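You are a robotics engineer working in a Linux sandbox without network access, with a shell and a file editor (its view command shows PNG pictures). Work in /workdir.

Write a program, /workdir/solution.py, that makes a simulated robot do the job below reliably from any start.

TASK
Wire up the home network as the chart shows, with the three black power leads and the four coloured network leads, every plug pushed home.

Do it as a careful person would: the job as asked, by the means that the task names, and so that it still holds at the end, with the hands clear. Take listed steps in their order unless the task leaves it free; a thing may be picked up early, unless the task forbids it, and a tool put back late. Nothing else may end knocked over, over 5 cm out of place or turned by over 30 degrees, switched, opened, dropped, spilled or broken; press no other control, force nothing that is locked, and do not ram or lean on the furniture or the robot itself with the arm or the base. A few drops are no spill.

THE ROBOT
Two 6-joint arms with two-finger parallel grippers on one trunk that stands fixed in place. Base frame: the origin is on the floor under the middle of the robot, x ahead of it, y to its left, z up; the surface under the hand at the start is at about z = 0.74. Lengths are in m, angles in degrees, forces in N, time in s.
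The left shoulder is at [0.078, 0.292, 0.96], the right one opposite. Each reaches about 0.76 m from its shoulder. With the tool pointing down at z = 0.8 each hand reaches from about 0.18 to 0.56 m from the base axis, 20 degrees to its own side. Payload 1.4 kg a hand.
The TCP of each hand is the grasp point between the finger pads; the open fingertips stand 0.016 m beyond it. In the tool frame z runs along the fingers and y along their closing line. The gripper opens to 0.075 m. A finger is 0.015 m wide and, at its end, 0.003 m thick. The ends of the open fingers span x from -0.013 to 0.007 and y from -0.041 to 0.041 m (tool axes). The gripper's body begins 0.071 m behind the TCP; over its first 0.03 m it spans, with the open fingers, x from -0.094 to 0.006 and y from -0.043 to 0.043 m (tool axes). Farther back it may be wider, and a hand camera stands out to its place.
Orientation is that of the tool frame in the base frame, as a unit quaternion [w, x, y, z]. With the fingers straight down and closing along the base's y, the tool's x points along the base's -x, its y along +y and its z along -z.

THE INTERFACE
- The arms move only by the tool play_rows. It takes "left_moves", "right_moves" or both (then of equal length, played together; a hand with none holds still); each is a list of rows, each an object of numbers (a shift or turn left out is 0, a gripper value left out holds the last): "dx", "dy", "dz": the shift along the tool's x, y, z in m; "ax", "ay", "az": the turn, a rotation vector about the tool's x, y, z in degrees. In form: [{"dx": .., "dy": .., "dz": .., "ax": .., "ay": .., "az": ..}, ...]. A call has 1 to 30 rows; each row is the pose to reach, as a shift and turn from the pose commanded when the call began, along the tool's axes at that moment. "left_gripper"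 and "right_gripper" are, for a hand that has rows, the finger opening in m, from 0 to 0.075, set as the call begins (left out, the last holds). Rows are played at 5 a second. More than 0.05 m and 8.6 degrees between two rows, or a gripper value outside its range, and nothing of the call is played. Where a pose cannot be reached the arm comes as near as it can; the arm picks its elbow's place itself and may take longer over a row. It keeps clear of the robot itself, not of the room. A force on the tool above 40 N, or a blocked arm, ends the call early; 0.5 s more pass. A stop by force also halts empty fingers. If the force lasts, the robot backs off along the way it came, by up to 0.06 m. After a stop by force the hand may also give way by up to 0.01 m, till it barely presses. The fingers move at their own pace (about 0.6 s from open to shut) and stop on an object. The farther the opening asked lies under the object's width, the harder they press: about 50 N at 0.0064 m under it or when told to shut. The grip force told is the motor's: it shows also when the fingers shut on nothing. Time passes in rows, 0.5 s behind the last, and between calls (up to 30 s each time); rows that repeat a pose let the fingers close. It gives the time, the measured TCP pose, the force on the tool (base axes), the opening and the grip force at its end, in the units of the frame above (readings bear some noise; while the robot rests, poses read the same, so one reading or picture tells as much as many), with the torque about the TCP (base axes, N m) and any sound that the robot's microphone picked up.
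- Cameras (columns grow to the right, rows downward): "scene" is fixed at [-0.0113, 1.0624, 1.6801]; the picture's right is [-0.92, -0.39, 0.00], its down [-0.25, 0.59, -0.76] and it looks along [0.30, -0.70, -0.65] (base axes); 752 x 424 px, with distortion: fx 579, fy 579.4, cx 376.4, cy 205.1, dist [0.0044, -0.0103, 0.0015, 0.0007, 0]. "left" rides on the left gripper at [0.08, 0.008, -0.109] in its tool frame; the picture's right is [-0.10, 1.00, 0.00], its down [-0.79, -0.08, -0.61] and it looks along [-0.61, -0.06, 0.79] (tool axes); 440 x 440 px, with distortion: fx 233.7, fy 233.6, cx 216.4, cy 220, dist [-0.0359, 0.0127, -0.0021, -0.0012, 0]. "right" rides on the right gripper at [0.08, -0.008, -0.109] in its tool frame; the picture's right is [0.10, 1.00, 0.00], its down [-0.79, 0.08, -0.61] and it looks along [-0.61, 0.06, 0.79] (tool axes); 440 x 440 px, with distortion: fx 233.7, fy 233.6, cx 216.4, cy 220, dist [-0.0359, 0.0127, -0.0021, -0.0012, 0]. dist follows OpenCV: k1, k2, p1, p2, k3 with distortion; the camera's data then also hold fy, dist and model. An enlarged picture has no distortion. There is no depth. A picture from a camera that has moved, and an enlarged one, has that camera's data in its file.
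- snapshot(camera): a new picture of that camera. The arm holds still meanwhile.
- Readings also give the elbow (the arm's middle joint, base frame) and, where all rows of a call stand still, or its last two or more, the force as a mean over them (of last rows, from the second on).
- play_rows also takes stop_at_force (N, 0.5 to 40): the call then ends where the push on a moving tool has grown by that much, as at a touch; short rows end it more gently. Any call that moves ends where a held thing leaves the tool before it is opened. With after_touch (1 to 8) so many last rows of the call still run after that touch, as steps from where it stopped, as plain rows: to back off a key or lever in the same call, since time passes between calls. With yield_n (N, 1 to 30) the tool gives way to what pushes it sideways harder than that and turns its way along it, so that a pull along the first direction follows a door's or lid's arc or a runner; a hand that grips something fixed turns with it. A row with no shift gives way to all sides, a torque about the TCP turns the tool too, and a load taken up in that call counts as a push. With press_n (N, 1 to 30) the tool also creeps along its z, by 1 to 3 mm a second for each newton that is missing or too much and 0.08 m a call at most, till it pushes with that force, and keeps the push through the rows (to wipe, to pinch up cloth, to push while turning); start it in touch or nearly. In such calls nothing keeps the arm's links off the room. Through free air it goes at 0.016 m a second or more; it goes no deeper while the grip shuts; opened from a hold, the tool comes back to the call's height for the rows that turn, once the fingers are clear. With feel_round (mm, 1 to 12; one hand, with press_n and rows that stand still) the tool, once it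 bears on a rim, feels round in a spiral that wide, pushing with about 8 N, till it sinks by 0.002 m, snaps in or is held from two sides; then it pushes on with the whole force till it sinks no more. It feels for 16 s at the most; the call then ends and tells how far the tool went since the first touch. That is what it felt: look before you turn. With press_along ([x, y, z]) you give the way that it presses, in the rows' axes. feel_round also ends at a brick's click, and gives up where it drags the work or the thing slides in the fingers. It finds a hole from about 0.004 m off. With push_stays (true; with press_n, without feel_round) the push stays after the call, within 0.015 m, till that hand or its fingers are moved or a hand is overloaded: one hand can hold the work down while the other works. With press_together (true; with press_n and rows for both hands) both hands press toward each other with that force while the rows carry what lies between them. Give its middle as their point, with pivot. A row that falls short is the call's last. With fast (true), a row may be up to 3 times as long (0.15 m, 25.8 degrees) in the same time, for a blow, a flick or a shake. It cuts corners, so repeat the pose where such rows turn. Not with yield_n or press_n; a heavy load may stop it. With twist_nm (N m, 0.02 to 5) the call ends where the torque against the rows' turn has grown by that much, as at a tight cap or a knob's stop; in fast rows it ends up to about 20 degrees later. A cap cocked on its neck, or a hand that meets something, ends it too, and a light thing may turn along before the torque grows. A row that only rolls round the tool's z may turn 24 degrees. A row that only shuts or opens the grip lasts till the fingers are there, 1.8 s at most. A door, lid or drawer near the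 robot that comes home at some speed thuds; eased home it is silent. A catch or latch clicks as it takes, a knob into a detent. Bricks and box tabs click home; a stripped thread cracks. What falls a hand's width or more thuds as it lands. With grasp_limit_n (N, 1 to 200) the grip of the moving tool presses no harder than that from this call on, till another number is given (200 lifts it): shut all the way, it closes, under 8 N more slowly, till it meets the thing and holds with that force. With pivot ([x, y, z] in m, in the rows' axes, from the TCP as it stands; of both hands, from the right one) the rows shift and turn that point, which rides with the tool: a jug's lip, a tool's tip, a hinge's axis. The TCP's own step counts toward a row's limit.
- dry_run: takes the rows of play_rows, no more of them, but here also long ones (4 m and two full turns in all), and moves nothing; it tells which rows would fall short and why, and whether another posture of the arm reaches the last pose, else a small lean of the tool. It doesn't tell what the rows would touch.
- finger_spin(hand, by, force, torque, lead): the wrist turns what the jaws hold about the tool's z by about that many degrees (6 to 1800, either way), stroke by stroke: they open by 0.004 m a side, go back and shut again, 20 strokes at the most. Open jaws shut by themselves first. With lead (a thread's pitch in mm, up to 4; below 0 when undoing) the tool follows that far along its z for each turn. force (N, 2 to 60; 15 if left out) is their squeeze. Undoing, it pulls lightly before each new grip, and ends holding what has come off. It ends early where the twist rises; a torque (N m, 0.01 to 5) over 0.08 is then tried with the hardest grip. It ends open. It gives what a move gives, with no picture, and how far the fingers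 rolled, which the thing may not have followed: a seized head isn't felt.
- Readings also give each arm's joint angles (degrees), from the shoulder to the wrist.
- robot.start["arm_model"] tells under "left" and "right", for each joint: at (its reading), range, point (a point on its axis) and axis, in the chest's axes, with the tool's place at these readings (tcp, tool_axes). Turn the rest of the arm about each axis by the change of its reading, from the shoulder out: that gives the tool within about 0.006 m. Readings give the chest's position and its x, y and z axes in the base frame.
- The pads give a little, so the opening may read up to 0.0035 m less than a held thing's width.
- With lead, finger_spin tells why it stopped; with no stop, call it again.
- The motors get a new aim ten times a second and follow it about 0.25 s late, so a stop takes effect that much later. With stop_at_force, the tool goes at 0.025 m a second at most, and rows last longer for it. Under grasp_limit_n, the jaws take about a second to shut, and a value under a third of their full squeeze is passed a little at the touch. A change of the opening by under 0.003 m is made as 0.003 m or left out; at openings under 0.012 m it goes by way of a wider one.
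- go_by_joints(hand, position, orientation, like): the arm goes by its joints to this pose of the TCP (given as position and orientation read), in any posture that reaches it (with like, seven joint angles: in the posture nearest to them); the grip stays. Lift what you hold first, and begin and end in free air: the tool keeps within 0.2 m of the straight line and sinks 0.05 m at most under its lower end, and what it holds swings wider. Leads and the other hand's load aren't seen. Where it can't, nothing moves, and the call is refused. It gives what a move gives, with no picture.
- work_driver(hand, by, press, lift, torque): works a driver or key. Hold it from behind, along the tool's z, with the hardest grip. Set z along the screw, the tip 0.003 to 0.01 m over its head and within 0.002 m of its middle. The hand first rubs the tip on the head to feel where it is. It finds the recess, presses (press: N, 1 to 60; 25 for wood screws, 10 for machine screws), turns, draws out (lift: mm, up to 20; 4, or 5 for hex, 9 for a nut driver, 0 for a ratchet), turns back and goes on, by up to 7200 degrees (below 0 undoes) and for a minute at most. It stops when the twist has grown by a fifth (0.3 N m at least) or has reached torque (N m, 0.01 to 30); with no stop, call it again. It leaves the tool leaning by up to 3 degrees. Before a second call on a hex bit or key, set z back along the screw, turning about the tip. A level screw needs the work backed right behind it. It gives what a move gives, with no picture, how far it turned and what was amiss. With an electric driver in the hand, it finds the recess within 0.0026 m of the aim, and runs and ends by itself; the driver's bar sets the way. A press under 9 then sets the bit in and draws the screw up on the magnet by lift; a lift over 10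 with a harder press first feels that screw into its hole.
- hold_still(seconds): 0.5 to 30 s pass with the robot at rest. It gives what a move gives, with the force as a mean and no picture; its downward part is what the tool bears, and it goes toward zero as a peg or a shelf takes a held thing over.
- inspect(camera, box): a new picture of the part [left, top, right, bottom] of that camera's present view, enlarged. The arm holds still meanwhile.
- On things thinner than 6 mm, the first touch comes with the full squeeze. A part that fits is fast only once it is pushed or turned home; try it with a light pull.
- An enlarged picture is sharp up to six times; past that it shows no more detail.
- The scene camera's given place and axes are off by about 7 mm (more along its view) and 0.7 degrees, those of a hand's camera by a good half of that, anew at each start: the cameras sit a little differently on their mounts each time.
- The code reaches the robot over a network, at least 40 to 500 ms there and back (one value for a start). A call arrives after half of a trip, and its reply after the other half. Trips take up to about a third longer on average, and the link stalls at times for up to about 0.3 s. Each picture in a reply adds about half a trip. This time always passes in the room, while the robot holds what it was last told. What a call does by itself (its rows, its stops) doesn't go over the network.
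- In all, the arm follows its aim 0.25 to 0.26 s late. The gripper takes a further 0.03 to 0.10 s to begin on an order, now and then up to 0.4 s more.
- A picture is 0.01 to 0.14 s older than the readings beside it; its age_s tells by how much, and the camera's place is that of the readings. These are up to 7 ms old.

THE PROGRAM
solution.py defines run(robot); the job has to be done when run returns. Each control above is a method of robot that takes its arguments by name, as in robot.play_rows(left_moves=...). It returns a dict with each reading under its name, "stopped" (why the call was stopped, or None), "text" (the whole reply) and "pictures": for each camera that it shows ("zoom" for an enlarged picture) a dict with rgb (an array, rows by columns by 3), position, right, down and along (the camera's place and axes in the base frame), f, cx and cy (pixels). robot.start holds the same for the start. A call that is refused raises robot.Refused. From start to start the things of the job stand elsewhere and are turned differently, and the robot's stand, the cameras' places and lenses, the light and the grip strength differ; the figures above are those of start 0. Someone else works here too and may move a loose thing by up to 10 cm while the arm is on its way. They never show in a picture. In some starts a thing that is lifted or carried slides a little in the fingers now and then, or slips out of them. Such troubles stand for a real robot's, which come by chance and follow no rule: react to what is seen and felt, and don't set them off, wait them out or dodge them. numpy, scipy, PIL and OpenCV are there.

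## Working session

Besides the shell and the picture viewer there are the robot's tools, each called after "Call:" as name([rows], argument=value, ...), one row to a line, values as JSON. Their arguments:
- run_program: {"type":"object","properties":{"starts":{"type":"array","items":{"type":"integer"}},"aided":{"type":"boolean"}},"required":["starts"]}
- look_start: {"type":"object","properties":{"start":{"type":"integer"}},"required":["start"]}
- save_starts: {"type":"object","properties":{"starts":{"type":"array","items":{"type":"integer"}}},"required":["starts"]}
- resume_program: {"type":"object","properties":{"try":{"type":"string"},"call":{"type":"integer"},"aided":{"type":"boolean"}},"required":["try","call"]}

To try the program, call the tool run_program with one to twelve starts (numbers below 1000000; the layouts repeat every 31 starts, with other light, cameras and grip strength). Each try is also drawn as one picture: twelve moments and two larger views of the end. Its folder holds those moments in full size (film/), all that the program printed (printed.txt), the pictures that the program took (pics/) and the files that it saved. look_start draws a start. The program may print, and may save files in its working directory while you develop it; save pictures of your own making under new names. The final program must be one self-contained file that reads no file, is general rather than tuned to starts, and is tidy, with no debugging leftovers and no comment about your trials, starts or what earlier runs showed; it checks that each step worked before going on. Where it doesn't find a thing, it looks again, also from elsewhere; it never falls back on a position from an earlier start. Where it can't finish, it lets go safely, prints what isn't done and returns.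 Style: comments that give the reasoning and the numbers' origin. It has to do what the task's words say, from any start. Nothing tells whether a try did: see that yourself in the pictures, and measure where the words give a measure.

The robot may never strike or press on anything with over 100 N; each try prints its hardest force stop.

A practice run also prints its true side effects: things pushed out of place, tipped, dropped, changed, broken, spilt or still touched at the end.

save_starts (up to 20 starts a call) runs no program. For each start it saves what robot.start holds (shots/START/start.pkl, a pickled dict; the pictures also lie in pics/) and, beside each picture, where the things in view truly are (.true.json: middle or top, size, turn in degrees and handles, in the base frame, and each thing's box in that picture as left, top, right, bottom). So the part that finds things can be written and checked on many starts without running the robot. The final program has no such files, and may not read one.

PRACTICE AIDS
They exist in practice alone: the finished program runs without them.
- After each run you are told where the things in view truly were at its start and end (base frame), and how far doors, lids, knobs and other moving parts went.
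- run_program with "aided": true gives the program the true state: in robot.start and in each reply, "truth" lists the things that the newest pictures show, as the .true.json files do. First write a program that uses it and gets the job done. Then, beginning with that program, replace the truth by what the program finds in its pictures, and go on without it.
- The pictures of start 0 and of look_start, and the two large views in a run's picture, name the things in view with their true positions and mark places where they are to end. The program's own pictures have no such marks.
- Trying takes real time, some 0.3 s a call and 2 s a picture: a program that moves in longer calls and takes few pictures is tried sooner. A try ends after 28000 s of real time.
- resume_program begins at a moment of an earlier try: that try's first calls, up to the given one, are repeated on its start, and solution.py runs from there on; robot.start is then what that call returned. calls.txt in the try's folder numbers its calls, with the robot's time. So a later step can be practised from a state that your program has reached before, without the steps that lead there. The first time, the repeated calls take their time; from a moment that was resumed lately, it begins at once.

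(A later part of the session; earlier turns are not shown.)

```bash
cd /workdir/dev; cat v.py r.py p.py
```

```text
import numpy as np, cv2
from scipy.spatial.transform import Rotation

MM = 0.001

def pose(rotation=np.eye(3), position=(0, 0, 0)):
    T = np.eye(4)
    T[:3, :3], T[:3, 3] = rotation, position
    return T

def inverse(T):
    return pose(T[:3, :3].T, -T[:3, :3].T @ T[:3, 3])

def apply(T, points):
    return np.asarray(points, float) @ T[:3, :3].T + T[:3, 3]

def turn(vector):
    return cv2.Rodrigues(np.asarray(vector, float))[0]

def turn_of(rotation):
    return Rotation.from_matrix(rotation).as_rotvec()

def unit(v):
    return v / (np.linalg.norm(v, axis=-1, keepdims=True) + 1e-12)

def sample(image, pixels):
    """Bilinear samples of an image at an array of pixels of any shape."""
    flat = np.asarray(pixels, np.float32).reshape(-1, 2)
    count = len(flat)
    flat = np.resize(flat, (-(-count // 1024), 1024, 2))
    values = cv2.remap(image, flat, None, cv2.INTER_LINEAR, borderMode=cv2.BORDER_REPLICATE)
    return values.reshape(-1, *image.shape[2:])[:count].reshape(*np.shape(pixels)[:-1], *image.shape[2:])

class Picture:
    def __init__(self, data):
        self.rgb = np.asarray(data["rgb"])
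        self.focal = np.array([data["f"], data.get("fy", data["f"])], float)
        self.centre = np.array([data["cx"], data["cy"]], float)
        self.dist = np.array(data.get("dist", np.zeros(5)), float)
        axes = np.array([data["right"], data["down"], data["along"]], float).T
        self.reported = pose(Rotation.from_matrix(axes).as_matrix(), data["position"])
        self.smooth = cv2.GaussianBlur(self.rgb.astype(np.float32) + 12, (0, 0), 0.7)
        self.log = np.log(self.smooth)
        self.free = np.ones(self.rgb.shape[:2], np.float32)
        self.free[:2] = self.free[-2:] = self.free[:, :2] = self.free[:, -2:] = 0

    def __getstate__(self):  #DEV
        return {k: (v.astype(np.uint8) if k == "free" else v) for k, v in self.__dict__.items() if k not in ("smooth", "log", "shares", "blind")}  #DEV
    def __setstate__(self, state):  #DEV
        self.__dict__.update(state); self.free = self.free.astype(np.float32)  #DEV
        self.smooth = cv2.GaussianBlur(self.rgb.astype(np.float32) + 12, (0, 0), 0.7); self.log = np.log(self.smooth)  #DEV

    def project(self, points):
        depth = np.maximum(points[..., 2], 0.01)
        x, y = points[..., 0] / depth, points[..., 1] / depth
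        k1, k2, p1, p2, _ = self.dist
        r2 = np.minimum(x * x + y * y, 4)
        radial = 1 + k1 * r2 + k2 * r2 * r2
        return np.stack([x * radial + 2 * p1 * x * y + p2 * (r2 + 2 * x * x),
                         y * radial + 2 * p2 * x * y + p1 * (r2 + 2 * y * y)], -1) * self.focal + self.centre

    def rays(self, pixels):
        flat = ((np.asarray(pixels, float) - self.centre) / self.focal).reshape(-1, 1, 2)
        flat = cv2.undistortPoints(flat, np.eye(3), self.dist).reshape(-1, 2)
        return np.c_[flat, np.ones(len(flat))]

    def sees(self, pixels):
        return sample(self.free, pixels) > 0.99

class Edges:
    """Short bits of outline: a point, the edge's direction, the way across it and the step in log colour that way."""
    def __init__(self, table=np.zeros((0, 13))):
        self.table = table
        self.point, self.along, self.across, self.step, self.weight = table[:, :3], table[:, 3:6], table[:, 6:9], table[:, 9:12], table[:, 12]
    def __add__(self, other): return Edges(np.vstack([self.table, other.table]))
    def __getitem__(self, which): return Edges(self.table[which])
    def __len__(self): return len(self.table)
    @staticmethod
    def of(point, along, across, step, weight=1.0):
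        table = np.zeros((len(point), 13))
        table[:, :3], table[:, 3:6], table[:, 6:9], table[:, 9:12], table[:, 12] = point, along, across, step, weight
        return Edges(table)
    @staticmethod
    def line(a, b, across, step, spacing, weight=1.0):
        a, b = np.array(a, float), np.array(b, float)
        n = max(1, round(np.linalg.norm(b - a) / spacing))
        return Edges.of(a + np.outer((np.arange(n) + 0.5) / n, b - a), unit(b - a), across, step, weight)
    def seen(self, picture, T):
        """Pixels and normals in the picture; T takes the model into the camera's frame."""
        pixel = picture.project(apply(T, self.point))
        along = unit(picture.project(apply(T, self.point + 1e-4 * self.along)) - pixel)
        normal = along[:, ::-1] * [1, -1]
        side = ((picture.project(apply(T, self.point + 1e-4 * self.across)) - pixel) * normal).sum(1)
        return pixel, normal * np.where(side < 0, -1, 1)[:, None]

def find_edges(picture, pixel, normal, step, reach):
    """For each edge, the offset along its normal of the best colour step within reach, and that step's strength."""
    offsets = np.arange(-np.ceil(reach) - 2.5, np.ceil(reach) + 2.6, 0.5)
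    along = normal[:, ::-1] * [1, -1]
    grid = pixel[:, None, None] + offsets[None, :, None, None] * normal[:, None, None] + np.arange(-1, 2)[None, None, :, None] * along[:, None, None]
    profile = sample(picture.smooth, grid).mean(2)
    rise, level, offsets = profile[:, 2:] - profile[:, :-2], profile[:, 1:-1], offsets[1:-1]
    slope = np.einsum("nkc,nc->nk", rise / level, step)
    peak = np.zeros_like(slope)
    peak[:, 3:-3] = (slope * (slope >= np.roll(slope, 1, 1)) * (slope > np.roll(slope, -1, 1)) * (slope > 0))[:, 3:-3]
    rows = np.arange(len(slope))
    best = np.clip(np.argmax(peak * np.exp(-0.5 * (offsets / reach) ** 2), 1), 3, len(offsets) - 4)
    strength = peak[rows, best]
    # A relative step peaks on the dark side of a blurred edge, so the place is taken from the plain step.
    plain = np.einsum("nkc,nc->nk", rise, step / level[rows, best])
    best = best - 2 + np.argmax(plain[rows[:, None], best[:, None] + np.arange(-2, 3)], 1)
    l, m, r = (plain[rows, best + k] for k in (-1, 0, 1))
    return offsets[best] + np.clip(0.25 * (r - l) / np.maximum(2 * m - l - r, 1e-6), -0.5, 0.5), strength

LIGHT = np.ones(3) / 3
WOOD = np.array([0.8, 0, -0.8])

def nudge(T, twist, about):
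    """T after a small turn (first three) about a point of the camera's frame and a shift (last three)."""
    R = turn(twist[:3])
    return pose(R, about - R @ about + twist[3:]) @ T

def twist_between(T, start, about):
    change = T @ inverse(start)
    return np.r_[turn_of(change[:3, :3]), apply(change, about) - about]

def search(picture, edges, poses, reach):
    """The best of the poses, each also tried shifted over the picture by up to reach pixels."""
    kinds, kind = np.unique(np.round(np.abs(unit(edges.step)), 1), axis=0, return_inverse=True)
    maps = {}
    def response(k, sign, sector):
        if (k, sign, sector) not in maps:
            first = np.flatnonzero(kind == k)[0]
            step = edges.step[first] * signs[first] * sign
            channel = picture.log @ step.astype(np.float32)
            dy, dx = np.gradient(channel)
            a = sector * np.pi / 8
            across, along = dx * np.cos(a) + dy * np.sin(a), dx * np.sin(a) - dy * np.cos(a)
            value = across / (np.hypot(across, 1.5 * along) + 0.04) * picture.free
            maps[k, sign, sector] = np.pad(cv2.GaussianBlur(value.astype(np.float32), (0, 0), 0.8), 2 * reach)
        return maps[k, sign, sector]
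    signs = np.sign(edges.step[:, 0] + 1e-9)
    best = (-np.inf,)
    height, width = picture.free.shape
    for T in poses:
        pixel, normal = edges.seen(picture, T)
        sector = np.round(np.arctan2(normal[:, 1], normal[:, 0]) * 8 / np.pi).astype(int)
        sector = (sector + 8 * (signs < 0)) % 16
        score = np.zeros((2 * reach + 1, 2 * reach + 1), np.float32)
        corner = np.round(pixel).astype(int) + reach
        inside = (corner >= 0).all(1) & (corner < [width + 2 * reach, height + 2 * reach]).all(1)
        for i in np.flatnonzero(inside):
            x, y = corner[i]
            score += edges.weight[i] * response(kind[i], 1, sector[i])[y:y + 2 * reach + 1, x:x + 2 * reach + 1]
        _, top, _, where = cv2.minMaxLoc(score)
        if top > best[0]:
            best = (top, T, np.array(where) - reach, pixel, inside)
    _, T, shift, pixel, inside = best
    return T, pixel + shift, inside

def jacobian(picture, points, about):
    """How the pixels of points (camera frame) move with a twist about a point."""
    base = picture.project(points)
    moves = [np.cross(axis, points - about) for axis in np.eye(3)] + list(np.eye(3))
    return np.stack([(picture.project(points + 1e-5 * m) - base) / 1e-5 for m in moves], -1)

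def align(pictures, edges, T, stiffness, about, reaches, guess=None, swell=0.0):
    """Pose (model to camera) at which the edges lie on colour steps. stiffness is the 6x6 prior on the twist from T.
    swell (pixels) is how much thicker or thinner than the model blur may make the whole outline look."""
    start, twist = T, np.zeros(6) if guess is None else twist_between(guess, T, about)
    for reach in reaches:
        T = nudge(start, twist, about)
        rows, offsets, weights, tried = [], [], [], 0
        for picture in pictures:
            pixel, normal = edges.seen(picture, T)
            ok = picture.sees(pixel)
            if ok.any():
                offset, strength = find_edges(picture, pixel[ok], normal[ok], edges.step[ok], reach)
                rows.append(np.einsum("nk,nkj->nj", normal[ok], jacobian(picture, apply(T, edges.point[ok]), about + twist[3:])))
                offsets.append(offset)
                weights.append(edges.weight[ok] * np.clip(strength / 0.03 - 1, 0, 1))
                tried += edges.weight[ok].sum()
        if not rows:
            return T, 0, 0, np.zeros((6, 6))
        J, offset, weight = np.vstack(rows), np.concatenate(offsets), np.concatenate(weights)
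        misfit = offset
        for scale in (reach / 1.5, reach / 3, reach / 3, reach / 4):
            w = weight / (1 + (misfit / scale) ** 2) ** 2
            common = w * swell ** 2 / (0.5 + w.sum() * swell ** 2)
            weighted = J.T * w - np.outer(J.T @ w, common)
            information = weighted @ J
            step = np.linalg.solve(information + stiffness, weighted @ offset - stiffness @ twist)
            misfit = offset - J @ step
            misfit = misfit - common @ misfit
        twist = twist + step
    hits = (weight * (abs(misfit) < 0.5 * reach)).sum()
    return nudge(start, twist, about), hits, hits / tried, information
from v import *

PORTS = dict(zip(["modem LAN", "modem 9V", "router 12V", "router WAN", "router LAN1", "router LAN2", "backup 9V", "backup 12V", "backup 5V",
                  "switch 5V", "switch 1", "switch 2", "switch 3", "wall STUDY", "wall LOFT"],
                 MM * np.array([313, 273, 212, 172, 132, 90, 35, -3, -41, -98, -136, -174, -212, -271, -313])))
PORT_Z, BOARD_Z, TOP_Z, BOARD_Y, BOARD_X = 45 * MM, 26.6 * MM, 70 * MM, 360 * MM, 5.5 * MM
WHITE, BLACK, NAVY, BROWN = (0.3, 0), (-1.2, 0), (-0.8, -0.6), (-0.5, 0.8)
DEVICES = {"modem": (338, 244, WHITE), "router": (234, 68, BLACK), "backup": (58, -64, WHITE), "switch": (-74, -236, NAVY), "wall": (-246, -338, WHITE)}

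def port_edges(name):
    y, dark = PORTS[name], DEVICES[name.split()[0]][2] != WHITE
    edges, middle = Edges(), np.array([0, y, PORT_Z])
    for grow, step in ([(-0.25 * MM, LIGHT), (1.05 * MM, -LIGHT)] if dark else [(0, LIGHT)]):
        if name.endswith("V"):
            a = np.arange(12) * np.pi / 6
            out = np.c_[0 * a, np.cos(a), np.sin(a)]
            edges += Edges.of(middle + out * (3.15 * MM + grow), np.cross(out, [1, 0, 0]), out, step)
        else:
            for out, half, run in (([0, 1, 0], 6.4, [0, 0, 3.5]), ([0, 0, 1], 4.5, [0, 5, 0])):
                for side in (-1, 1):
                    at = middle + side * np.array(out) * (half * MM + grow)
                    edges += Edges.line(at - MM * np.array(run), at + MM * np.array(run), side * np.array(out), step, 2.4 * MM)
    return edges

def frame_edges():
    edges = Edges.line([BOARD_X, -BOARD_Y, 0], [BOARD_X, BOARD_Y, 0], [0, 0, 1], WOOD, 6 * MM, 0.5)
    for side in (-1, 1):
        edges += Edges.line([BOARD_X, side * BOARD_Y, 2 * MM], [BOARD_X, side * BOARD_Y, 22 * MM], [0, -side, 0], WOOD, 4 * MM, 0.5)
    for left, right, look in DEVICES.values():
        a, b = (left - 4) * MM, (right + 4) * MM
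        edges += Edges.line([2 * MM, a, BOARD_Z], [2 * MM, b, BOARD_Z], [0, 0, -1], WOOD, 6 * MM, 0.5)
        edges += Edges.line([1.75 * MM, a, 68.3 * MM], [1.75 * MM, b, 68.3 * MM], [0, 0, 1], LIGHT, 6 * MM, 0.3)
    return edges

def rack_patches():
    points, looks = [], []
    for y in np.arange(-372, 373, 8.0):
        device = [look for left, right, look in DEVICES.values() if right < y < left]
        rows = [(-8, 0, WHITE)]
        if abs(y) < 357: rows += [(5, 6, BROWN), (5, 16, BROWN)]
        else: rows += [(0, 6, WHITE), (0, 18, WHITE)]
        if device: rows += [(0, 34, device[0]), (0, 53, device[0]), (10, 70, np.add(device[0], (0.3, 0))), (40, 70, np.add(device[0], (0.3, 0)))]
        points += [(x, y, z) for x, z, _ in rows]
        looks += [look for _, _, look in rows]
    return np.array(points) * MM, np.array(looks, float)

def rack_likeness(picture, poses, stride=1):
    points, looks = (a[::stride] for a in rack_patches())
    image = np.dstack([picture.log @ LIGHT.astype(np.float32), picture.log[..., 0] - picture.log[..., 2], picture.free])
    values = sample(image, picture.project((np.einsum("nij,mj->nmi", poses[:, :3, :3], points) + poses[:, None, :3, 3]).astype(np.float32)))
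    seen = (values[..., 2:] > 0.99).astype(np.float32)
    count = seen.sum(1, keepdims=True) + 1e-6
    a, b = ((v - (v * seen).sum(1, keepdims=True) / count) * seen for v in (values[..., :2], looks[None].astype(np.float32)))
    a, b = a * np.float32([1, 1.5]), b * np.float32([1, 1.5])
    return (a * b).sum((1, 2)) / np.sqrt((a * a).sum((1, 2)) * (b * b).sum((1, 2)) + 1e-6) * (count[:, 0, 0] / len(points)) ** 0.25

def locate_rack(picture, T, spread, about, seed):
    """The pose (rack to camera) that looks most like the picture, among random twists from T with that covariance."""
    rng, root = np.random.default_rng(seed), np.linalg.cholesky(spread)
    def poses(x):
        twists, moves = x @ root.T, np.tile(np.eye(4), (len(x), 1, 1))
        moves[:, :3, :3] = Rotation.from_rotvec(twists[:, :3]).as_matrix()
        moves[:, :3, 3] = about - moves[:, :3, :3] @ about + twists[:, 3:]
        return moves @ T
    x = rng.normal(size=(5000, 6))
    for shrink in (0.3, 0.2, 0.12, 0.08, 0.05, 0.03, 0):
        score = rack_likeness(picture, poses(x), 3 if shrink > 0.15 else 1) - 0.002 * (x ** 2).sum(1)
        best = x[np.argsort(-score)[:25]]
        x = np.vstack([best, np.repeat(best, 25, 0) + shrink * rng.normal(size=(625, 6))])
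    return poses(best[:1])[0]

FINGER_Z = MM * np.array([17.3, 15, 12, 6, 0, -8, -15, -25, -35, -45])
FINGER_OUT = MM * np.array([2.4, 2.94, 3.49, 4.48, 5.52, 6.74, 8.61, 12.81, 16.82, 20.89])
FINGER_BACK = MM * np.array([6.0, 6.07, 6.1, 6.2, 6.3, 6.4, 6.5, 6.6, 6.7, 6.87])
FINGER_FRONT = MM * np.array([-5.2, -6.9, -9.45, -15, -19.8, -24.7, -29.1, -35.9, -50, -65])
PAD = 0.38 * MM

def finger_edges(gap):
    edges = Edges()
    for side in (-1, 1):
        outer = np.c_[FINGER_BACK, side * (gap / 2 + PAD + FINGER_OUT), FINGER_Z]
        inner = np.c_[FINGER_FRONT, np.full(10, side * (gap / 2 + PAD)), FINGER_Z]
        for k in range(1, 9):
            edges += Edges.line(outer[k], outer[k + 1], [0, side, 0], LIGHT, 2.5 * MM)
            if k < 7 and gap > 0.04:
                edges += Edges.line(inner[k], inner[k + 1], [0, -side, 0], LIGHT, 3 * MM)
        edges += Edges.of(MM * np.array([[5.07, 0, 17.3]] * 2) + np.outer(gap / 2 + PAD + MM * np.array([1, 1.6]), [0, side, 0]), [0, 1, 0], [0, 0, 1], LIGHT, 2)
    return edges

def mask_hand(picture, mount, gap, margin):
    hidden = np.zeros(picture.free.shape, np.uint8)
    def fill(points):
        pixels = picture.project(apply(inverse(mount), points))
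        cv2.fillConvexPoly(hidden, cv2.convexHull(np.round(np.clip(pixels, -3000, 3000)).astype(np.int32)), 1)
    z, out, front = np.r_[FINGER_Z, -0.06], np.r_[FINGER_OUT, 0.027], np.r_[FINGER_FRONT, -0.09]
    for side in (-1, 1):
        rings = [[(x, side * (gap / 2 + PAD + y), h) for x in (0.0065, f) for y in (0, o)] for h, o, f in zip(z, out, front)]
        for a, b in zip(rings, rings[1:]):
            fill(np.array(a + b))
    fill(np.array([(x, y, h) for x in (0.008, -0.09) for y in (-0.06, 0.06) for h in (-0.055, -0.12)]))
    size = 2 * int(margin * picture.focal[0] / 0.14) + 1
    picture.free[cv2.dilate(hidden, cv2.getStructuringElement(cv2.MORPH_ELLIPSE, (size, size))) > 0] = 0

RACK = sum((port_edges(n) for n in PORTS), frame_edges())
def fit_rack(picture, T, wide=False, edges=RACK):
    about = apply(T, [0, np.clip(inverse(T)[1, 3], -0.3, 0.3), PORT_Z])
    scale = picture.focal[0] / 234
    tries = [nudge(T, np.r_[0, 0, r, about * k], about) for r in (np.arange(-3, 4) * 0.015 if wide else (-0.012, 0, 0.012)) for k in ((-0.06, -0.04, -0.02, 0, 0.02, 0.04, 0.06) if wide else (-0.02, 0, 0.02))]
    best, pixel, inside = search(picture, edges, tries, 22 if wide else 10)
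    J = jacobian(picture, apply(best, edges.point[inside]), about).reshape(-1, 6)
    prior = np.diag([1 / 0.03 ** 2] * 3 + [1 / 0.01 ** 2] * 3)
    shift = (pixel - edges.seen(picture, best)[0])[inside].ravel()
    best = nudge(best, np.linalg.solve(J.T @ J + 30 * prior, J.T @ shift), about)
    return align([picture], edges, T, 0.25 * prior, about, [3, 2.5, 2, 1.5, 1.5], guess=best)

def draw(picture, sets, up=2, gamma=0.7):
    im = cv2.resize((255 * (picture.rgb / 255.) ** gamma).astype(np.uint8), None, fx=up, fy=up, interpolation=cv2.INTER_CUBIC)
    for edges, T, colour in sets:
        px = edges.seen(picture, T)[0]
        for q, ok in zip(px, picture.sees(px)):
            x, y = np.round((q + .5) * up - .5).astype(int)
            if ok: im[y:y + 1 + (up > 1), x:x + 1 + (up > 1)] = colour
    return im

from r import *

HUES = {"red": np.array([1, -0.5, -0.5]), "yellow": np.array([0.5, 0.5, -1]), "green": np.array([-0.6, 1, -0.4]),
        "blue": np.array([-0.9, -0.1, 1]), "black": -LIGHT}

def block(x0, x1, half_y, half_z, bevel=0):
    half, middle = np.array([(x1 - x0) / 2, half_y, half_z]), np.array([(x0 + x1) / 2, 0, 0])
    signs = np.array([(a, b, c) for a in (-1, 1) for b in (-1, 1) for c in (-1, 1)])
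    return MM * np.vstack([middle + signs * (half - bevel * (1 - axis)) for axis in np.eye(3)])

def cone(x0, x1, r0, r1):
    a = np.arange(16) * np.pi / 8
    return MM * np.vstack([np.c_[np.full(16, x), r * np.cos(a), r * np.sin(a)] for x, r in ((x0, r0), (x1, r1))])

NET0 = np.array([23.5, 7, 6, 2.3, 11.7, 4.6, 3.05, 13, 5.5, 4.0])
PWR0 = np.array([23.5, 6, 6, 2.3, 11.7, 4.6, 3.05, 9, 2.5, 2.5])
def plug_parts(colour, m=None):
    if m is None: m = PWR0 if colour == "black" else NET0
    nose = cone(0, m[7], m[8], m[8]) if colour == "black" else block(0, m[7], m[8], m[9])
    return [cone(-m[0] - m[4], -m[0], m[6], m[5]), block(-m[0], 0, m[1], m[2], m[3]), nose]

def inside(polygon, pixels, margin=0.0):
    """Whether pixels lie in a convex polygon (in the order that cv2.convexHull gives), by more than margin."""
    run = unit(np.roll(polygon, -1, 0) - polygon)
    offset = pixels[:, None] - polygon
    return ((run[:, 0] * offset[..., 1] - run[:, 1] * offset[..., 0]) > margin).all(1)

def outline(parts, picture, T, spacing):
    """For each convex part: samples of its silhouette (vertex indices, fraction), and its polygon."""
    result = []
    for part in parts:
        pixels = picture.project(apply(T, part))
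        hull = cv2.convexHull(pixels.astype(np.float32), returnPoints=False).ravel()
        a, b = hull, np.roll(hull, -1)
        ends = np.cumsum(np.linalg.norm(pixels[b] - pixels[a], axis=1))
        at = np.arange(spacing / 2, ends[-1], spacing)
        k = np.searchsorted(ends, at)
        starts = np.r_[0, ends[:-1]]
        result.append((a[k], b[k], ((at - starts[k]) / (ends[k] - starts[k]))[:, None], pixels[hull]))
    return result

def plug_edges(colour, picture, T, spacing=2.5, m=None, keep=None):
    parts = plug_parts(colour, m)
    lines = outline(parts, picture, T, spacing)
    edges = Edges()
    from_front = inverse(T)[0, 3] > 0
    for i, (part, (a, b, f, _)) in enumerate(zip(parts, lines)):
        point = part[a] + f * (part[b] - part[a])
        pixel = picture.project(apply(T, point))
        if i < 2:
            ok = ~inside(lines[1 - i][3], pixel, -0.7)
            if from_front: ok &= ~inside(lines[2][3], pixel, -0.7)
            if i == 0: ok &= part[a, 0] != part[b, 0]
            step, weight = HUES[colour], 1
        else:
            ok = ~inside(lines[1][3], pixel, -1.5)
            step, weight = (-LIGHT if colour == "black" else LIGHT), 0.3
        edges += Edges.of(point[ok], unit(part[b] - part[a])[ok], (part.mean(0) - point)[ok], step, weight)
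        if keep is not None: keep.append((i, a[ok], b[ok], f[ok]))
    return edges

PLUG_MIDDLE = np.array([-12 * MM, 0, 0])

def doubt(roll, pitch, yaw, along, across, up):
    """A plug's covariance in its own axes, from degrees and millimetres."""
    return np.diag(np.r_[np.radians([roll, pitch, yaw]), MM * np.array([along, across, up])] ** 2)

def fit_plug(picture, T, colour, spread, reach=0, turns=(0,)):
    """Plug to camera from a guess T and its covariance; also the new covariance and the share of the outline that was found."""
    about, axes = apply(T, PLUG_MIDDLE), np.kron(np.eye(2), T[:3, :3])
    stiffness = 0.5 * axes @ np.linalg.inv(spread) @ axes.T
    scale = picture.focal[0] / np.linalg.norm(about) * MM
    guess, edges = T, plug_edges(colour, picture, T, max(2.5, scale))
    if reach:
        best, pixel, inside = search(picture, edges, [nudge(T, np.r_[T[:3, 2] * a, 0, 0, 0], about) for a in turns], int(reach / MM * scale))
        if inside.any():
            J = jacobian(picture, apply(best, edges.point[inside]), about).reshape(-1, 6)
            shift = (pixel - edges.seen(picture, best)[0])[inside].ravel()
            guess = nudge(best, np.linalg.solve(J.T @ J + 30 * stiffness, J.T @ shift), about)
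    for size in (1.5, 1.0, 0.6):
        edges = plug_edges(colour, picture, guess, max(2.5, 0.7 * scale))
        guess, _, share, information = align([picture], edges, T, 4 * stiffness, about, [max(1.5, size * scale)] * 2, guess, 0.25 * scale)
    return guess, 0.5 * axes.T @ np.linalg.inv(stiffness + information / 4) @ axes, share

def rolled(plug, angle):
    return plug @ pose(turn([angle, 0, 0]))

def find_latch(picture, T, colour):
    """A network plug's grey latch reaches back over its coloured body. Gives the roll from T at which such a stripe shows, or None."""
    hue, angles = unit(HUES[colour] - HUES[colour].mean()), np.radians(np.arange(-60, 61, 3))
    def tint(points):
        return sample(picture.log, picture.project(points)) @ hue
    sideways = 2.4 * MM * unit(np.cross(T[:3, 0], T[:3, 3]))
    latch = np.array([apply(rolled(T, angle), LATCH) for angle in angles])
    body = np.median(tint(apply(T, np.outer(np.linspace(-20, -8, 7), [MM, 0, 0]))))
    stripe = np.mean(np.minimum(tint(latch + sideways), tint(latch - sideways)) - tint(latch), 1) / max(body, 0.3)
    if DEBUG_LATCH is not None: DEBUG_LATCH.append(stripe.max())  #DEV
    return angles[stripe.argmax()] if stripe.max() > 0.25 else None

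LATCH = MM * np.array([(-2, 0, 7.6), (-3, 0, 7.9), (-4, 0, 8.2), (-5, 0, 8.5)])
DEBUG_LATCH = None  #DEV

def fit_lying_plug(picture, T, colour, spread, reach):
    """As fit_plug, for a plug that the twist in its cable may have rolled; also whether it is fit to be plugged in from there."""
    def attempt(T, reach, turns):
        return fit_plug(picture, T, colour, spread, reach, turns)
    fits = [attempt(rolled(T, angle), reach, (-0.12, 0, 0.12)) for angle in np.radians([0, -23, 23, 45])]
    best = fits[np.argmax([share for _, _, share in fits] + np.array([0.05, 0, 0, 0]))]
    if colour == "black":
        return (*best, True)
    angle = find_latch(picture, best[0], colour)
    if angle is None:
        return (*best, False)
    return (*(attempt(rolled(best[0], angle), 0, ()) if abs(angle) > 0.25 else best), True)
```

```bash
cd /workdir/dev; cat k.py c.py d.py
```

```text
from p import *

SIDES = ("left", "right")
JOINTS = [0, 1, 3, 4, 5, 6]

def twist_pose(twist):
    return pose(turn(twist[:3]), twist[3:])

def tool_pose(position, yaw=0.0, lean=0.0, roll=0.0):
    """The tool pointing down, then leaned so that the fingers point ahead, then turned about the vertical (degrees)."""
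    return pose(Rotation.from_euler("ZXY", [yaw, roll, -lean], degrees=True).as_matrix() @ np.diag([-1.0, 1.0, -1.0]), position)

def shifted(T, x=0.0, y=0.0, z=0.0):
    return pose(position=(x, y, z)) @ T

class Chain:
    def __init__(self, model, chest):
        self.at = np.radians(model["at"])[JOINTS]
        self.range = np.radians(model["range"])[JOINTS]
        self.points = np.array(model["point"])[JOINTS] + chest
        self.axes = unit(np.array(model["axis"])[JOINTS])
        self.tool = pose(Rotation.from_matrix(np.array(model["tool_axes"]).T).as_matrix(), np.array(model["tcp"]) + chest)

    def forward(self, q):
        T, points, axes = np.eye(4), [], []
        for point, axis, angle in zip(self.points, self.axes, q - self.at):
            points.append(apply(T, point))
            axes.append(T[:3, :3] @ axis)
            R = turn(axis * angle)
            T = T @ pose(R, point - R @ point)
        T, axes = T @ self.tool, np.array(axes)
        return T, np.vstack([axes.T, np.cross(axes, T[:3, 3] - points).T])

    def solve(self, target, q):
        """Joint angles near q that reach the target, and their least distance from a joint's end (negative if none do)."""
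        for _ in range(40):
            T, J = self.forward(q)
            error = twist_between(target, T, T[:3, 3])
            if np.abs(error).max() < 1e-5:
                return q, np.minimum(q - self.range[:, 0], self.range[:, 1] - q).min()
            step = np.linalg.solve(J.T @ J + 1e-5 * np.eye(6), J.T @ error)
            q = q + step / max(1, np.abs(step).max() / 0.4)
        return q, -1.0

class Belief:
    """Kalman filter: the rack's place (x, y, z, yaw) and per arm 6 joint offsets, 6 passing errors, 6 errors of the camera's mount."""
    PASSING = np.array([0.003] * 3 + [0.8 * MM] * 3)

    def __init__(self):
        self.reset()

    def reset(self):
        arm = np.r_[[0.025] * 3, [0.045] * 3, self.PASSING, [0.006] * 3, 3 * MM, 3 * MM, 4.5 * MM]
        self.x = np.r_[0.52, 0.04, 0.738, np.zeros(37)]
        self.P = np.diag(np.r_[0.08, 0.1, 0.007, 0.1, arm, arm] ** 2)

    def rack(self, x=None):
        x = self.x if x is None else x
        return pose(turn([0, 0, x[3]]), x[:3])

    def fade(self, first, share):
        part = slice(first, first + 6)
        self.x[part] *= share
        self.P[part] *= share
        self.P[:, part] *= share
        self.P[part, part] += (1 - share ** 2) * np.diag(self.PASSING ** 2)

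    def slope(self, model, about):
        T = model(self.x)
        return np.array([twist_between(model(self.x + 1e-6 * e), T, about) for e in np.eye(len(self.x))]).T * 1e6

    def update(self, H, information, pull):
        gain = self.P @ H.T @ np.linalg.inv(np.eye(len(H)) + information @ H @ self.P @ H.T)
        self.x = self.x + gain @ pull
        self.P = self.P - gain @ information @ H @ self.P
        self.P = (self.P + self.P.T) / 2

    def observe(self, model, about, pictures, edges, reaches, guess, least, rough=1.0):
        """Fits the edges, whose pose in the camera is model(x), and takes the fit in if it is a good one."""
        noise, floor = 0.5, rough ** 2 * np.diag([0.001 ** 2] * 3 + [(0.2 * MM) ** 2] * 3)
        T, H = model(self.x), self.slope(model, about)
        spread = H @ self.P @ H.T + floor
        stiffness = noise ** 2 * np.linalg.inv(4 * spread)
        fitted, hits, share, information = align(pictures, edges, T, stiffness, about, reaches, guess)
        twist = twist_between(fitted, T, about)
        surprise = twist @ np.linalg.solve(spread, twist)
        good = hits > 20 and share > least and surprise < 40
        if DEBUG: print(f"   observe hits {hits:.0f} share {share:.2f} surprise {surprise:.1f} {np.round(np.degrees(twist[:3]),2)} {np.round(twist[3:]*1e3,1)} {good}")
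        if good:
            limit = np.linalg.inv(noise ** 2 * np.eye(6) + information @ floor)
            self.update(H, limit @ information, limit @ (information + stiffness) @ twist)
        return good

DEBUG = False

class Trouble(Exception):
    """A step didn't go as planned; the hand lets go and the job is looked at afresh."""

JOINT_STIFFNESS = np.array([350, 350, 350, 20, 20, 20.0])
TRAVEL_Z = 0.11

class Arm:
    def __init__(self, robot, side, belief):
        self.robot, self.side, self.belief = robot, side, belief
        self.sign = 1 if side == "left" else -1
        self.first = 4 + 18 * SIDES.index(side)
        self.chain = Chain(robot.start["arm_model"][side], np.array(robot.start["chest position"]))
        self.reading, self.sounds = None, []
        self.read(robot.start)
        self.told_mount = inverse(self.reading) @ Picture(robot.start["pictures"][side]).reported

    def read(self, reply):
        w, x, y, z = reply[self.side + "_orientation"]
        reading = pose(Rotation.from_quat([x, y, z, w]).as_matrix(), reply[self.side + "_position"])
        if self.reading is not None:
            moved = twist_between(reading, self.reading, self.reading[:3, 3])
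            self.belief.fade(self.first + 6, np.exp(-np.linalg.norm(moved[3:]) / 0.25 - np.linalg.norm(moved[:3]) / 0.8))
        self.reading, self.reply = reading, reply
        self.q = np.radians(reply[self.side + "_joint angles"])[JOINTS]
        self.gap, self.force = reply[self.side + "_finger_gap"], np.array(reply[self.side + "_force"])

    def mount(self, x=None):
        x = self.belief.x if x is None else x
        return pose(position=x[self.first + 15:self.first + 18]) @ self.told_mount @ pose(turn(x[self.first + 12:self.first + 15]))

    def tool(self, x=None):
        """The tool's true pose in the rack's frame."""
        x = self.belief.x if x is None else x
        offsets, passing = x[self.first:self.first + 6], x[self.first + 6:self.first + 12]
        bend = self.chain.forward(self.q + offsets)[0] @ inverse(self.chain.forward(self.q)[0])
        return inverse(self.belief.rack(x)) @ bend @ self.reading @ twist_pose(passing)

    def camera(self, x=None):
        return self.tool(x) @ self.mount(x)

    def reading_for(self, target):
        """What the motors read when the tool truly stands at the target, and the room that the joints have left there."""
        offsets, passing = self.belief.x[self.first:self.first + 6], self.belief.x[self.first + 6:self.first + 12]
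        true = self.belief.rack() @ target @ inverse(twist_pose(passing))
        q, room = self.chain.solve(true, self.q + offsets)
        return self.chain.forward(q - offsets)[0] @ inverse(self.chain.forward(q)[0]) @ true, room

    def play(self, goals, step=0.035, grip=None):
        """Passes through poses that are given from the tool's present one, in rows of at most step and 7.5 degrees."""
        poses = [np.eye(4)]
        for goal in goals:
            last = poses[-1]
            rotation, shift = turn_of(last[:3, :3].T @ goal[:3, :3]), goal[:3, 3] - last[:3, 3]
            count = int(max(np.linalg.norm(shift) / step, np.linalg.norm(rotation) / 0.13)) + 1
            poses += [pose(last[:3, :3] @ turn(rotation * k / count), last[:3, 3] + shift * k / count) for k in range(1, count + 1)]
        for first in range(0, len(poses) - 1, 30):
            moves = [inverse(poses[first]) @ T for T in poses[first + 1:first + 31]]
            rows = [dict(zip(("dx", "dy", "dz", "ax", "ay", "az"), map(float, np.r_[T[:3, 3], np.degrees(turn_of(T[:3, :3]))]))) for T in moves]
            fingers = {} if grip is None else {self.side + "_gripper": float(grip)}
            reply = self.ask(self.robot.play_rows, **{self.side + "_moves": rows}, **fingers)
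            self.read(reply)
            if reply["stopped"]:
                raise Trouble(reply["stopped"])

    def ask(self, control, **arguments):
        reply = control(**arguments)
        if reply.get("heard"):
            self.sounds.append(str(reply["heard"]))
        return reply

    def heard(self, sound):
        return any(sound in text for text in self.sounds)

    def grip(self, gap):
        self.play([np.eye(4)] * 3, grip=gap)

    def go(self, *targets, **options):
        goals = [inverse(self.reading) @ self.reading_for(target)[0] for target in targets]
        self.play(goals + goals[-1:], **options)

    def reaches(self, *targets):
        return all(self.reading_for(target)[1] > 0.04 for target in targets)

    def travel(self, target, **options):
        """To the target by way of a height that clears the rack and the leads."""
        here = self.tool()
        over = [shifted(T, z=TRAVEL_Z - T[2, 3]) for T in (here, target) if T[2, 3] < TRAVEL_Z - 0.01]
        self.go(*over, target, **options)

    def settle(self, target, tolerance, tries=6):
        """Friction makes small moves fall short or jump, so the miss (mm along the rack's axes) is taken out bit by bit."""
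        for _ in range(tries):
            miss, tool = self.miss(target), self.tool()
            if (np.abs(miss[3:]) < MM * np.array(tolerance)).all() and np.abs(miss[:3]).max() < 0.03:
                break
            self.go(nudge(tool, -0.6 * miss, tool[:3, 3]))

    def loaded(self, target, point, force):
        """The command under which the soft joints hold the tool at the target while a point of it pushes ahead with that force."""
        goal = self.reading_for(target)[0]
        q, _ = self.chain.solve(goal @ inverse(self.reading) @ self.chain.forward(self.q)[0], self.q)
        T, J = self.chain.forward(q)
        push = self.belief.rack()[:3, 0] * force
        give = J.T @ np.r_[np.cross(T[:3, :3] @ point, push), push] / JOINT_STIFFNESS
        return goal @ inverse(T) @ self.chain.forward(q + give)[0]

    def miss(self, target, point=(0, 0, 0)):
        tool = self.tool()
        return twist_between(tool, target, apply(target, point))

    def snapshot(self, margin=2 * MM):
        picture = Picture(self.ask(self.robot.snapshot, camera=self.side)["pictures"][self.side])
        self.wide = picture
        self.reading = picture.reported @ inverse(self.told_mount)
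        if margin: mask_hand(picture, self.mount(), self.gap, margin)
        return picture

    def zoom(self, point, half, margin=1 * MM):
        """An enlarged picture round a point of the rack's frame, about half (m) to each side of it."""
        local = apply(inverse(self.camera()), point)
        size = self.wide.free.shape[0]
        reach = int(np.clip(half / np.linalg.norm(local) * self.wide.focal[0], size / 12, size / 2 - 1))
        x, y = np.clip(np.round(self.wide.project(local)), reach, size - reach)
        picture = Picture(self.ask(self.robot.inspect, camera=self.side, box=[int(x - reach), int(y - reach), int(x + reach), int(y + reach)])["pictures"]["zoom"])
        if margin: mask_hand(picture, self.mount(), self.gap, margin)
        return picture

    def see_fingers(self):
        pictures = [self.snapshot(0)]
        edges, model = finger_edges(self.gap), lambda x: inverse(self.mount(x))
        T = model(self.belief.x)
        about = T[:3, 3]
        best, _, _ = found = search(pictures[0], edges, [nudge(T, np.r_[0, 0, 0, about * k], about) for k in np.arange(-3, 4) * 0.02], 16)
        shift = (found[1] - edges.seen(pictures[0], best)[0]).mean(0) / pictures[0].focal * best[2, 3]
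        guess = nudge(best, np.r_[0, 0, 0, shift, 0], about)
        pictures.append(self.zoom(apply(self.tool(), [0, 0, -0.008]), 0.052, 0))
        guess = align(pictures[:1], edges, T, np.diag([1 / 0.007 ** 2] * 3 + [1 / 0.004 ** 2] * 3), about, [3, 2], guess)[0]
        return self.belief.observe(model, about, pictures, edges, [3, 2, 1.5, 1.5], guess, 0.6)

    def see_rack(self, pictures, edges=RACK, guess=None, rough=1.0):
        model = lambda x: inverse(self.camera(x))
        return self.belief.observe(model, self.facing(), pictures, edges, (3, 2.5, 2, 1.5), guess, 0.5, rough)

    def facing(self):
        """The point of the rack in front of the camera, in the camera's frame."""
        return apply(inverse(self.camera()), [0, np.clip(self.camera()[1, 3], -0.3, 0.3), PORT_Z])

    def find_rack(self, rough=1.0):
        """Looks for the rack in all the places where the filter allows it to be."""
        picture, model = self.snapshot(4 * MM), lambda x: inverse(self.camera(x))
        T, H = model(self.belief.x), self.belief.slope(model, self.facing())
        spread = 1.5 * H @ self.belief.P @ H.T + np.diag([0.005] * 3 + [0.002] * 3) ** 2
        for seed in range(3):
            found = locate_rack(picture, T, spread, self.facing(), seed)
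            guess = max((fit_rack(picture, start, wide) for start, wide in ((found, False), (found, True), (T, False))), key=lambda fit: fit[1])[0]
            if self.see_rack([picture], guess=guess, rough=rough):
                return True
        return False
from s import *

LINKS = [("red", "modem LAN", "router WAN"), ("yellow", "router LAN2", "switch 1"), ("blue", "switch 2", "wall LOFT"),
         ("green", "switch 3", "wall STUDY"), ("black", "modem 9V", "backup 9V"), ("black", "router 12V", "backup 12V"),
         ("black", "backup 5V", "switch 5V")]

def port_pose(name):
    return pose(position=[0, PORTS[name], PORT_Z])

def nose_length(colour):
    return 9 * MM if colour == "black" else 13 * MM

# A spot of an obstacle is a row: point, radius, direction, and how bad it is to meet it.
def plug_spots(plug):
    x, radius = MM * np.array([[-33, -30, -27, -24, -21, -18, -15, -12, -9, -6, -3, 0, 3, 6, 9], [3, 4, 4, 5, 7, 7, 7, 7, 7, 7, 7, 6, 5, 5, 4]])
    return np.c_[apply(plug, np.outer(x, [1, 0, 0])), radius, np.tile(plug[:3, 0], (len(x), 1)), np.ones(len(x))]

def cable_spots(course, anchored):
    """Close to a plug that is home a cable has no slack: pressing on it there pulls the plug out."""
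    run = np.linspace(0, CABLE_LENGTH, len(course))
    firmness = 1 + anchored[0] * (0.06 / (run + 0.015)) ** 2 + anchored[1] * (0.06 / (run[::-1] + 0.015)) ** 2
    return np.c_[course, np.full(len(course), 2.3 * MM), unit(np.gradient(course, axis=0)), firmness]

class Lead:
    """Two plugs' poses, the ports that they are in (None if loose), and the cable's course from the first to the second."""

    def __init__(self, colour, plugs, ports, course):
        self.colour, self.plugs, self.ports, self.course = colour, list(plugs), list(ports), course

    def spots(self, end=0):
        """From the nose of the plug at that end to the other's, about 3 mm apart."""
        cable = cable_spots(self.course, [port is not None for port in self.ports])
        return np.vstack([plug_spots(self.plugs[0])[::-1], cable, plug_spots(self.plugs[1])])[::-1 if end else 1]

    def span(self):
        y = self.spots()[:, 1]
        return y.min(), y.max()

HAND_Z = np.r_[FINGER_Z, MM * np.array([-55, -71, -88, -92, -160])]
HAND_FRONT = np.r_[FINGER_FRONT, MM * np.array([-80, -94, -94, -94, -94])]
HAND_BACK = np.r_[FINGER_BACK, MM * np.array([7, 7, 7, 100, 100])]
HAND_OUT = np.r_[FINGER_OUT, MM * np.array([25, 31, 33, 33, 40])]

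def intrusion(tool, gap, spots):
    """How far, sideways, each spot (point and radius) lies inside the hand, the room between the fingers included."""
    (x, y, z), radius = apply(inverse(tool), spots[:, :3]).T, spots[:, 3]
    front, back, out = (np.interp(-z, -HAND_Z, values) for values in (HAND_FRONT, HAND_BACK, HAND_OUT))
    within = np.minimum(np.minimum(x - front, back - x), HAND_Z[0] - z) + np.minimum(radius, 3 * MM)
    return ramp(within, -MM, MM) * np.maximum(gap / 2 + PAD + out + radius - np.abs(y), 0)

def rack_spots(ports):
    section = MM * np.array([(6, 8), (6, 17), (6, 26), (0, 35), (0, 45), (0, 55), (0, 63), (1, 70), (15, 70), (35, 70), (60, 70)]
                            + [(115, z) for z in range(80, 300, 20)])
    spots = [(x, y, z, 2 * MM) for x, z in section for y in np.arange(-BOARD_Y, BOARD_Y, 0.008)]
    return np.vstack([spots] + [plug_spots(port_pose(name))[:12, :4] for name in ports])

def above_table(tool):
    """The tool, raised if need be till the fingertips clear the table by a millimetre."""
    lowest = apply(tool, [(x, y, FINGER_Z[0]) for x in (-5.2 * MM, 6 * MM) for y in (-0.01, 0.01)])[:, 2].min()
    return shifted(tool, z=max(0, MM - lowest))

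def hold(lean, back):
    """The tool in the frame of a plug that it holds so far back from the body's front, with the fingertips 5 mm under its axis."""
    tips = FINGER_Z[0] * np.cos(np.radians(lean)) + 6 * MM * abs(np.sin(np.radians(lean)))
    return tool_pose([-back, 0, tips - 5 * MM], 0, lean)

class Grasp:
    """The hand comes down, that far open, at a slide's distance along the plug or cable, and slides to the tool's pose."""

    def __init__(self, frame, holding, gap, slide, price):
        self.holding, self.gap, self.slide, self.price = holding, gap, slide, price
        self.tool = above_table(frame @ holding)
        self.entry = shifted(self.tool, *(slide * unit(frame[:2, 0])))

    def cost(self, hard, soft):
        """A cable under the fingers as they come down is trapped; one met while sliding is pushed away unless it lies lengthwise.
        A cable straight across both fingers costs about 2."""
        if any(intrusion(tool, self.gap, hard).any() for tool in (self.entry, self.tool)):
            return np.inf
        down, there = intrusion(self.entry, self.gap, soft), intrusion(self.tool, self.gap, soft)
        lengthwise = 0.08 + (1 - (soft[:, 4:7] @ self.tool[:3, 1]) ** 2) ** 3
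        # The wide parts higher up only brush a cable aside.
        weight = soft[:, 7] * (0.15 + 0.85 * ramp(apply(inverse(self.tool), soft[:, :3])[:, 2], -0.05, -0.015))
        return self.price + ((down + np.maximum(there - down, 0) * lengthwise) * weight).sum() / 0.05

def plug_grasps(plug):
    """The grasps with which a plug can be pushed home."""
    return [Grasp(plug, hold(lean, back * MM), gap * MM, slide * MM, price + (28 - gap) * 0.02 + abs(slide) * 0.008)
            for lean, back, price in ((35, 20, 0), (27, 23, 0.25)) for gap in (28, 22) for slide in (0, -12, 12, -22, 22)]

def pinch(lean, reverse):
    """The tool in the frame of a bit of cable that it takes between the very fingertips, which end 5 mm under it."""
    tool = hold(lean, 0)
    return pose(turn([0, 0, np.pi * reverse])) @ shifted(tool, -FINGER_Z[0] * np.sin(np.radians(lean)))

def near(spots, point, radius):
    return spots[norm(spots[:, :2] - point[:2]) < radius]

def arc(left, right):
    """The course that a cable is expected to take between two ports: a parabola of the cable's length that sags by 0.3 of its depth."""
    t = np.linspace(0, 1, 105)[:, None]
    a, b = (apply(port_pose(name), BOOT_END) for name in (left, right))
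    depth = 0.45 * np.sqrt(CABLE_LENGTH ** 2 - norm(a - b) ** 2)
    return a + (3 * t ** 2 - 2 * t ** 3) * (b - a) - 4 * t * (1 - t) * depth * np.array([1, 0, 0.3])
"""Development wrapper: notes, pictures, checkpoints."""
from j import *
from h import Logged, checkpoint, restore
import time, glob, os, traceback
np.set_printoptions(suppress=True,linewidth=200,precision=2)
def fmt(T): return f"({T[0,3]*1e3:.0f},{T[1,3]*1e3:.0f},{T[2,3]*1e3:.0f}|{np.degrees(plug_angles(T)[0]):.0f},{np.degrees(plug_angles(T)[1]):.0f})"
def fine(T): return f"{np.round(T[:3,3]*1e3,1)}{np.round(np.degrees(plug_angles(T)),1)}"
def ortho(pics,z=0.004,res=1.0):
    X,Y=np.meshgrid(np.arange(40,-340,-res)*MM,np.arange(480,-480,-res)*MM,indexing='ij'); P=np.dstack([X,Y,0*X+z]); out=np.zeros(X.shape+(3,),np.float32); best=np.full(X.shape,1e9)
    for p in pics:
        L=apply(inverse(p.camera),P); px=p.project(L); d=np.linalg.norm(L,axis=2)+10*~p.sees(px)
        m=d<best; out[m]=sample(p.rgb,px)[m]; best[m]=d[m]
    return (255*(out/255)**0.75).astype(np.uint8)
def px(P): return np.c_[480-np.atleast_2d(P)[:,1]*1e3,40-np.atleast_2d(P)[:,0]*1e3].round().astype(np.int32)
BGR={'red':(0,0,255),'yellow':(0,255,255),'green':(0,255,0),'blue':(255,128,0),'black':(255,0,255)}
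def overview(job):
    im=ortho([v.picture for v in job.views.values()])[...,::-1].copy()
    for l in job.leads:
        for T,port in zip(l.plugs,l.ports):
            u,v=px(apply(T,[[0,0,0],[-0.035,0,0]])); cv2.arrowedLine(im,tuple(v),tuple(u),(255,255,0) if port else (255,255,255),1)
        for q in px(l.course[::2]): im[max(q[1],0):q[1]+1,max(q[0],0):q[0]+1]=BGR[l.colour] if l.colour=='black' else (255,255,255)
    return im
class Dev(Job):
    def note(s,*w):
        line=f'#{getattr(s.robot,"n",0)} '+' '.join(fmt(x) if isinstance(x,np.ndarray) and x.shape==(4,4) else str(x).replace('np.float64','').replace('np.float32','') for x in w)
        open('notes.txt','a').write(line+'\n') if s.robot else print(line)
    def show(s,kind,*a):
        if s.robot is None: return
        if kind=='survey': cv2.imwrite(f'top_{s.robot.n:04d}.jpg',overview(s))
        if kind=='push':
            arm,name,force,T=a; open('push.txt','a').write(repr((s.robot.n,arm.side,name,force,np.round(T[:3,3]*1e3,2).tolist(),np.round(np.degrees(plug_angles(T)),2).tolist(),arm.reply.get(arm.side+'_mean force'),arm.reply.get(arm.side+'_ft_torque'),np.round(s.belief.x[:2],3).tolist(),arm.heard('snap')))+'\n')
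        if kind=='hand': a[0].snapshot()
        if kind=='plug':
            arm,z,colour,T,share=a
            cv2.imwrite(f'plug_{s.robot.n:04d}.jpg',draw(z,[(plug_edges(colour,z,T,6),T,(255,255,255))],1)[...,::-1])
            s.note('  plug',fine(arm.camera()@T),'hand',fine(hold(35,0.02)@arm.mount()@T),round(share,2))
def run(robot,resume=None):
    robot=Logged(robot); t0=time.time()
    if resume: job=restore(robot,*resume); job.__class__=Dev
    else:
        job=Dev(robot); job.begin()
    try:
        for i in range(30):
            if len(job.filled())==14: break
            job.survey(); checkpoint(robot,job)
            if not job.step(): break
    except Exception: job.note(traceback.format_exc())
    job.survey(); job.find(); job.check_ports(job.filled()); job.park(job.out)
    job.note('END',len(job.filled()),round(time.time()-t0),round(time.process_time())); t=open('notes.txt').read(); print('END',len(job.filled()),*[f'{k} {t.count(k)}' for k in ('TROUBLE','POP','pinched','failed','Traceback')])
```

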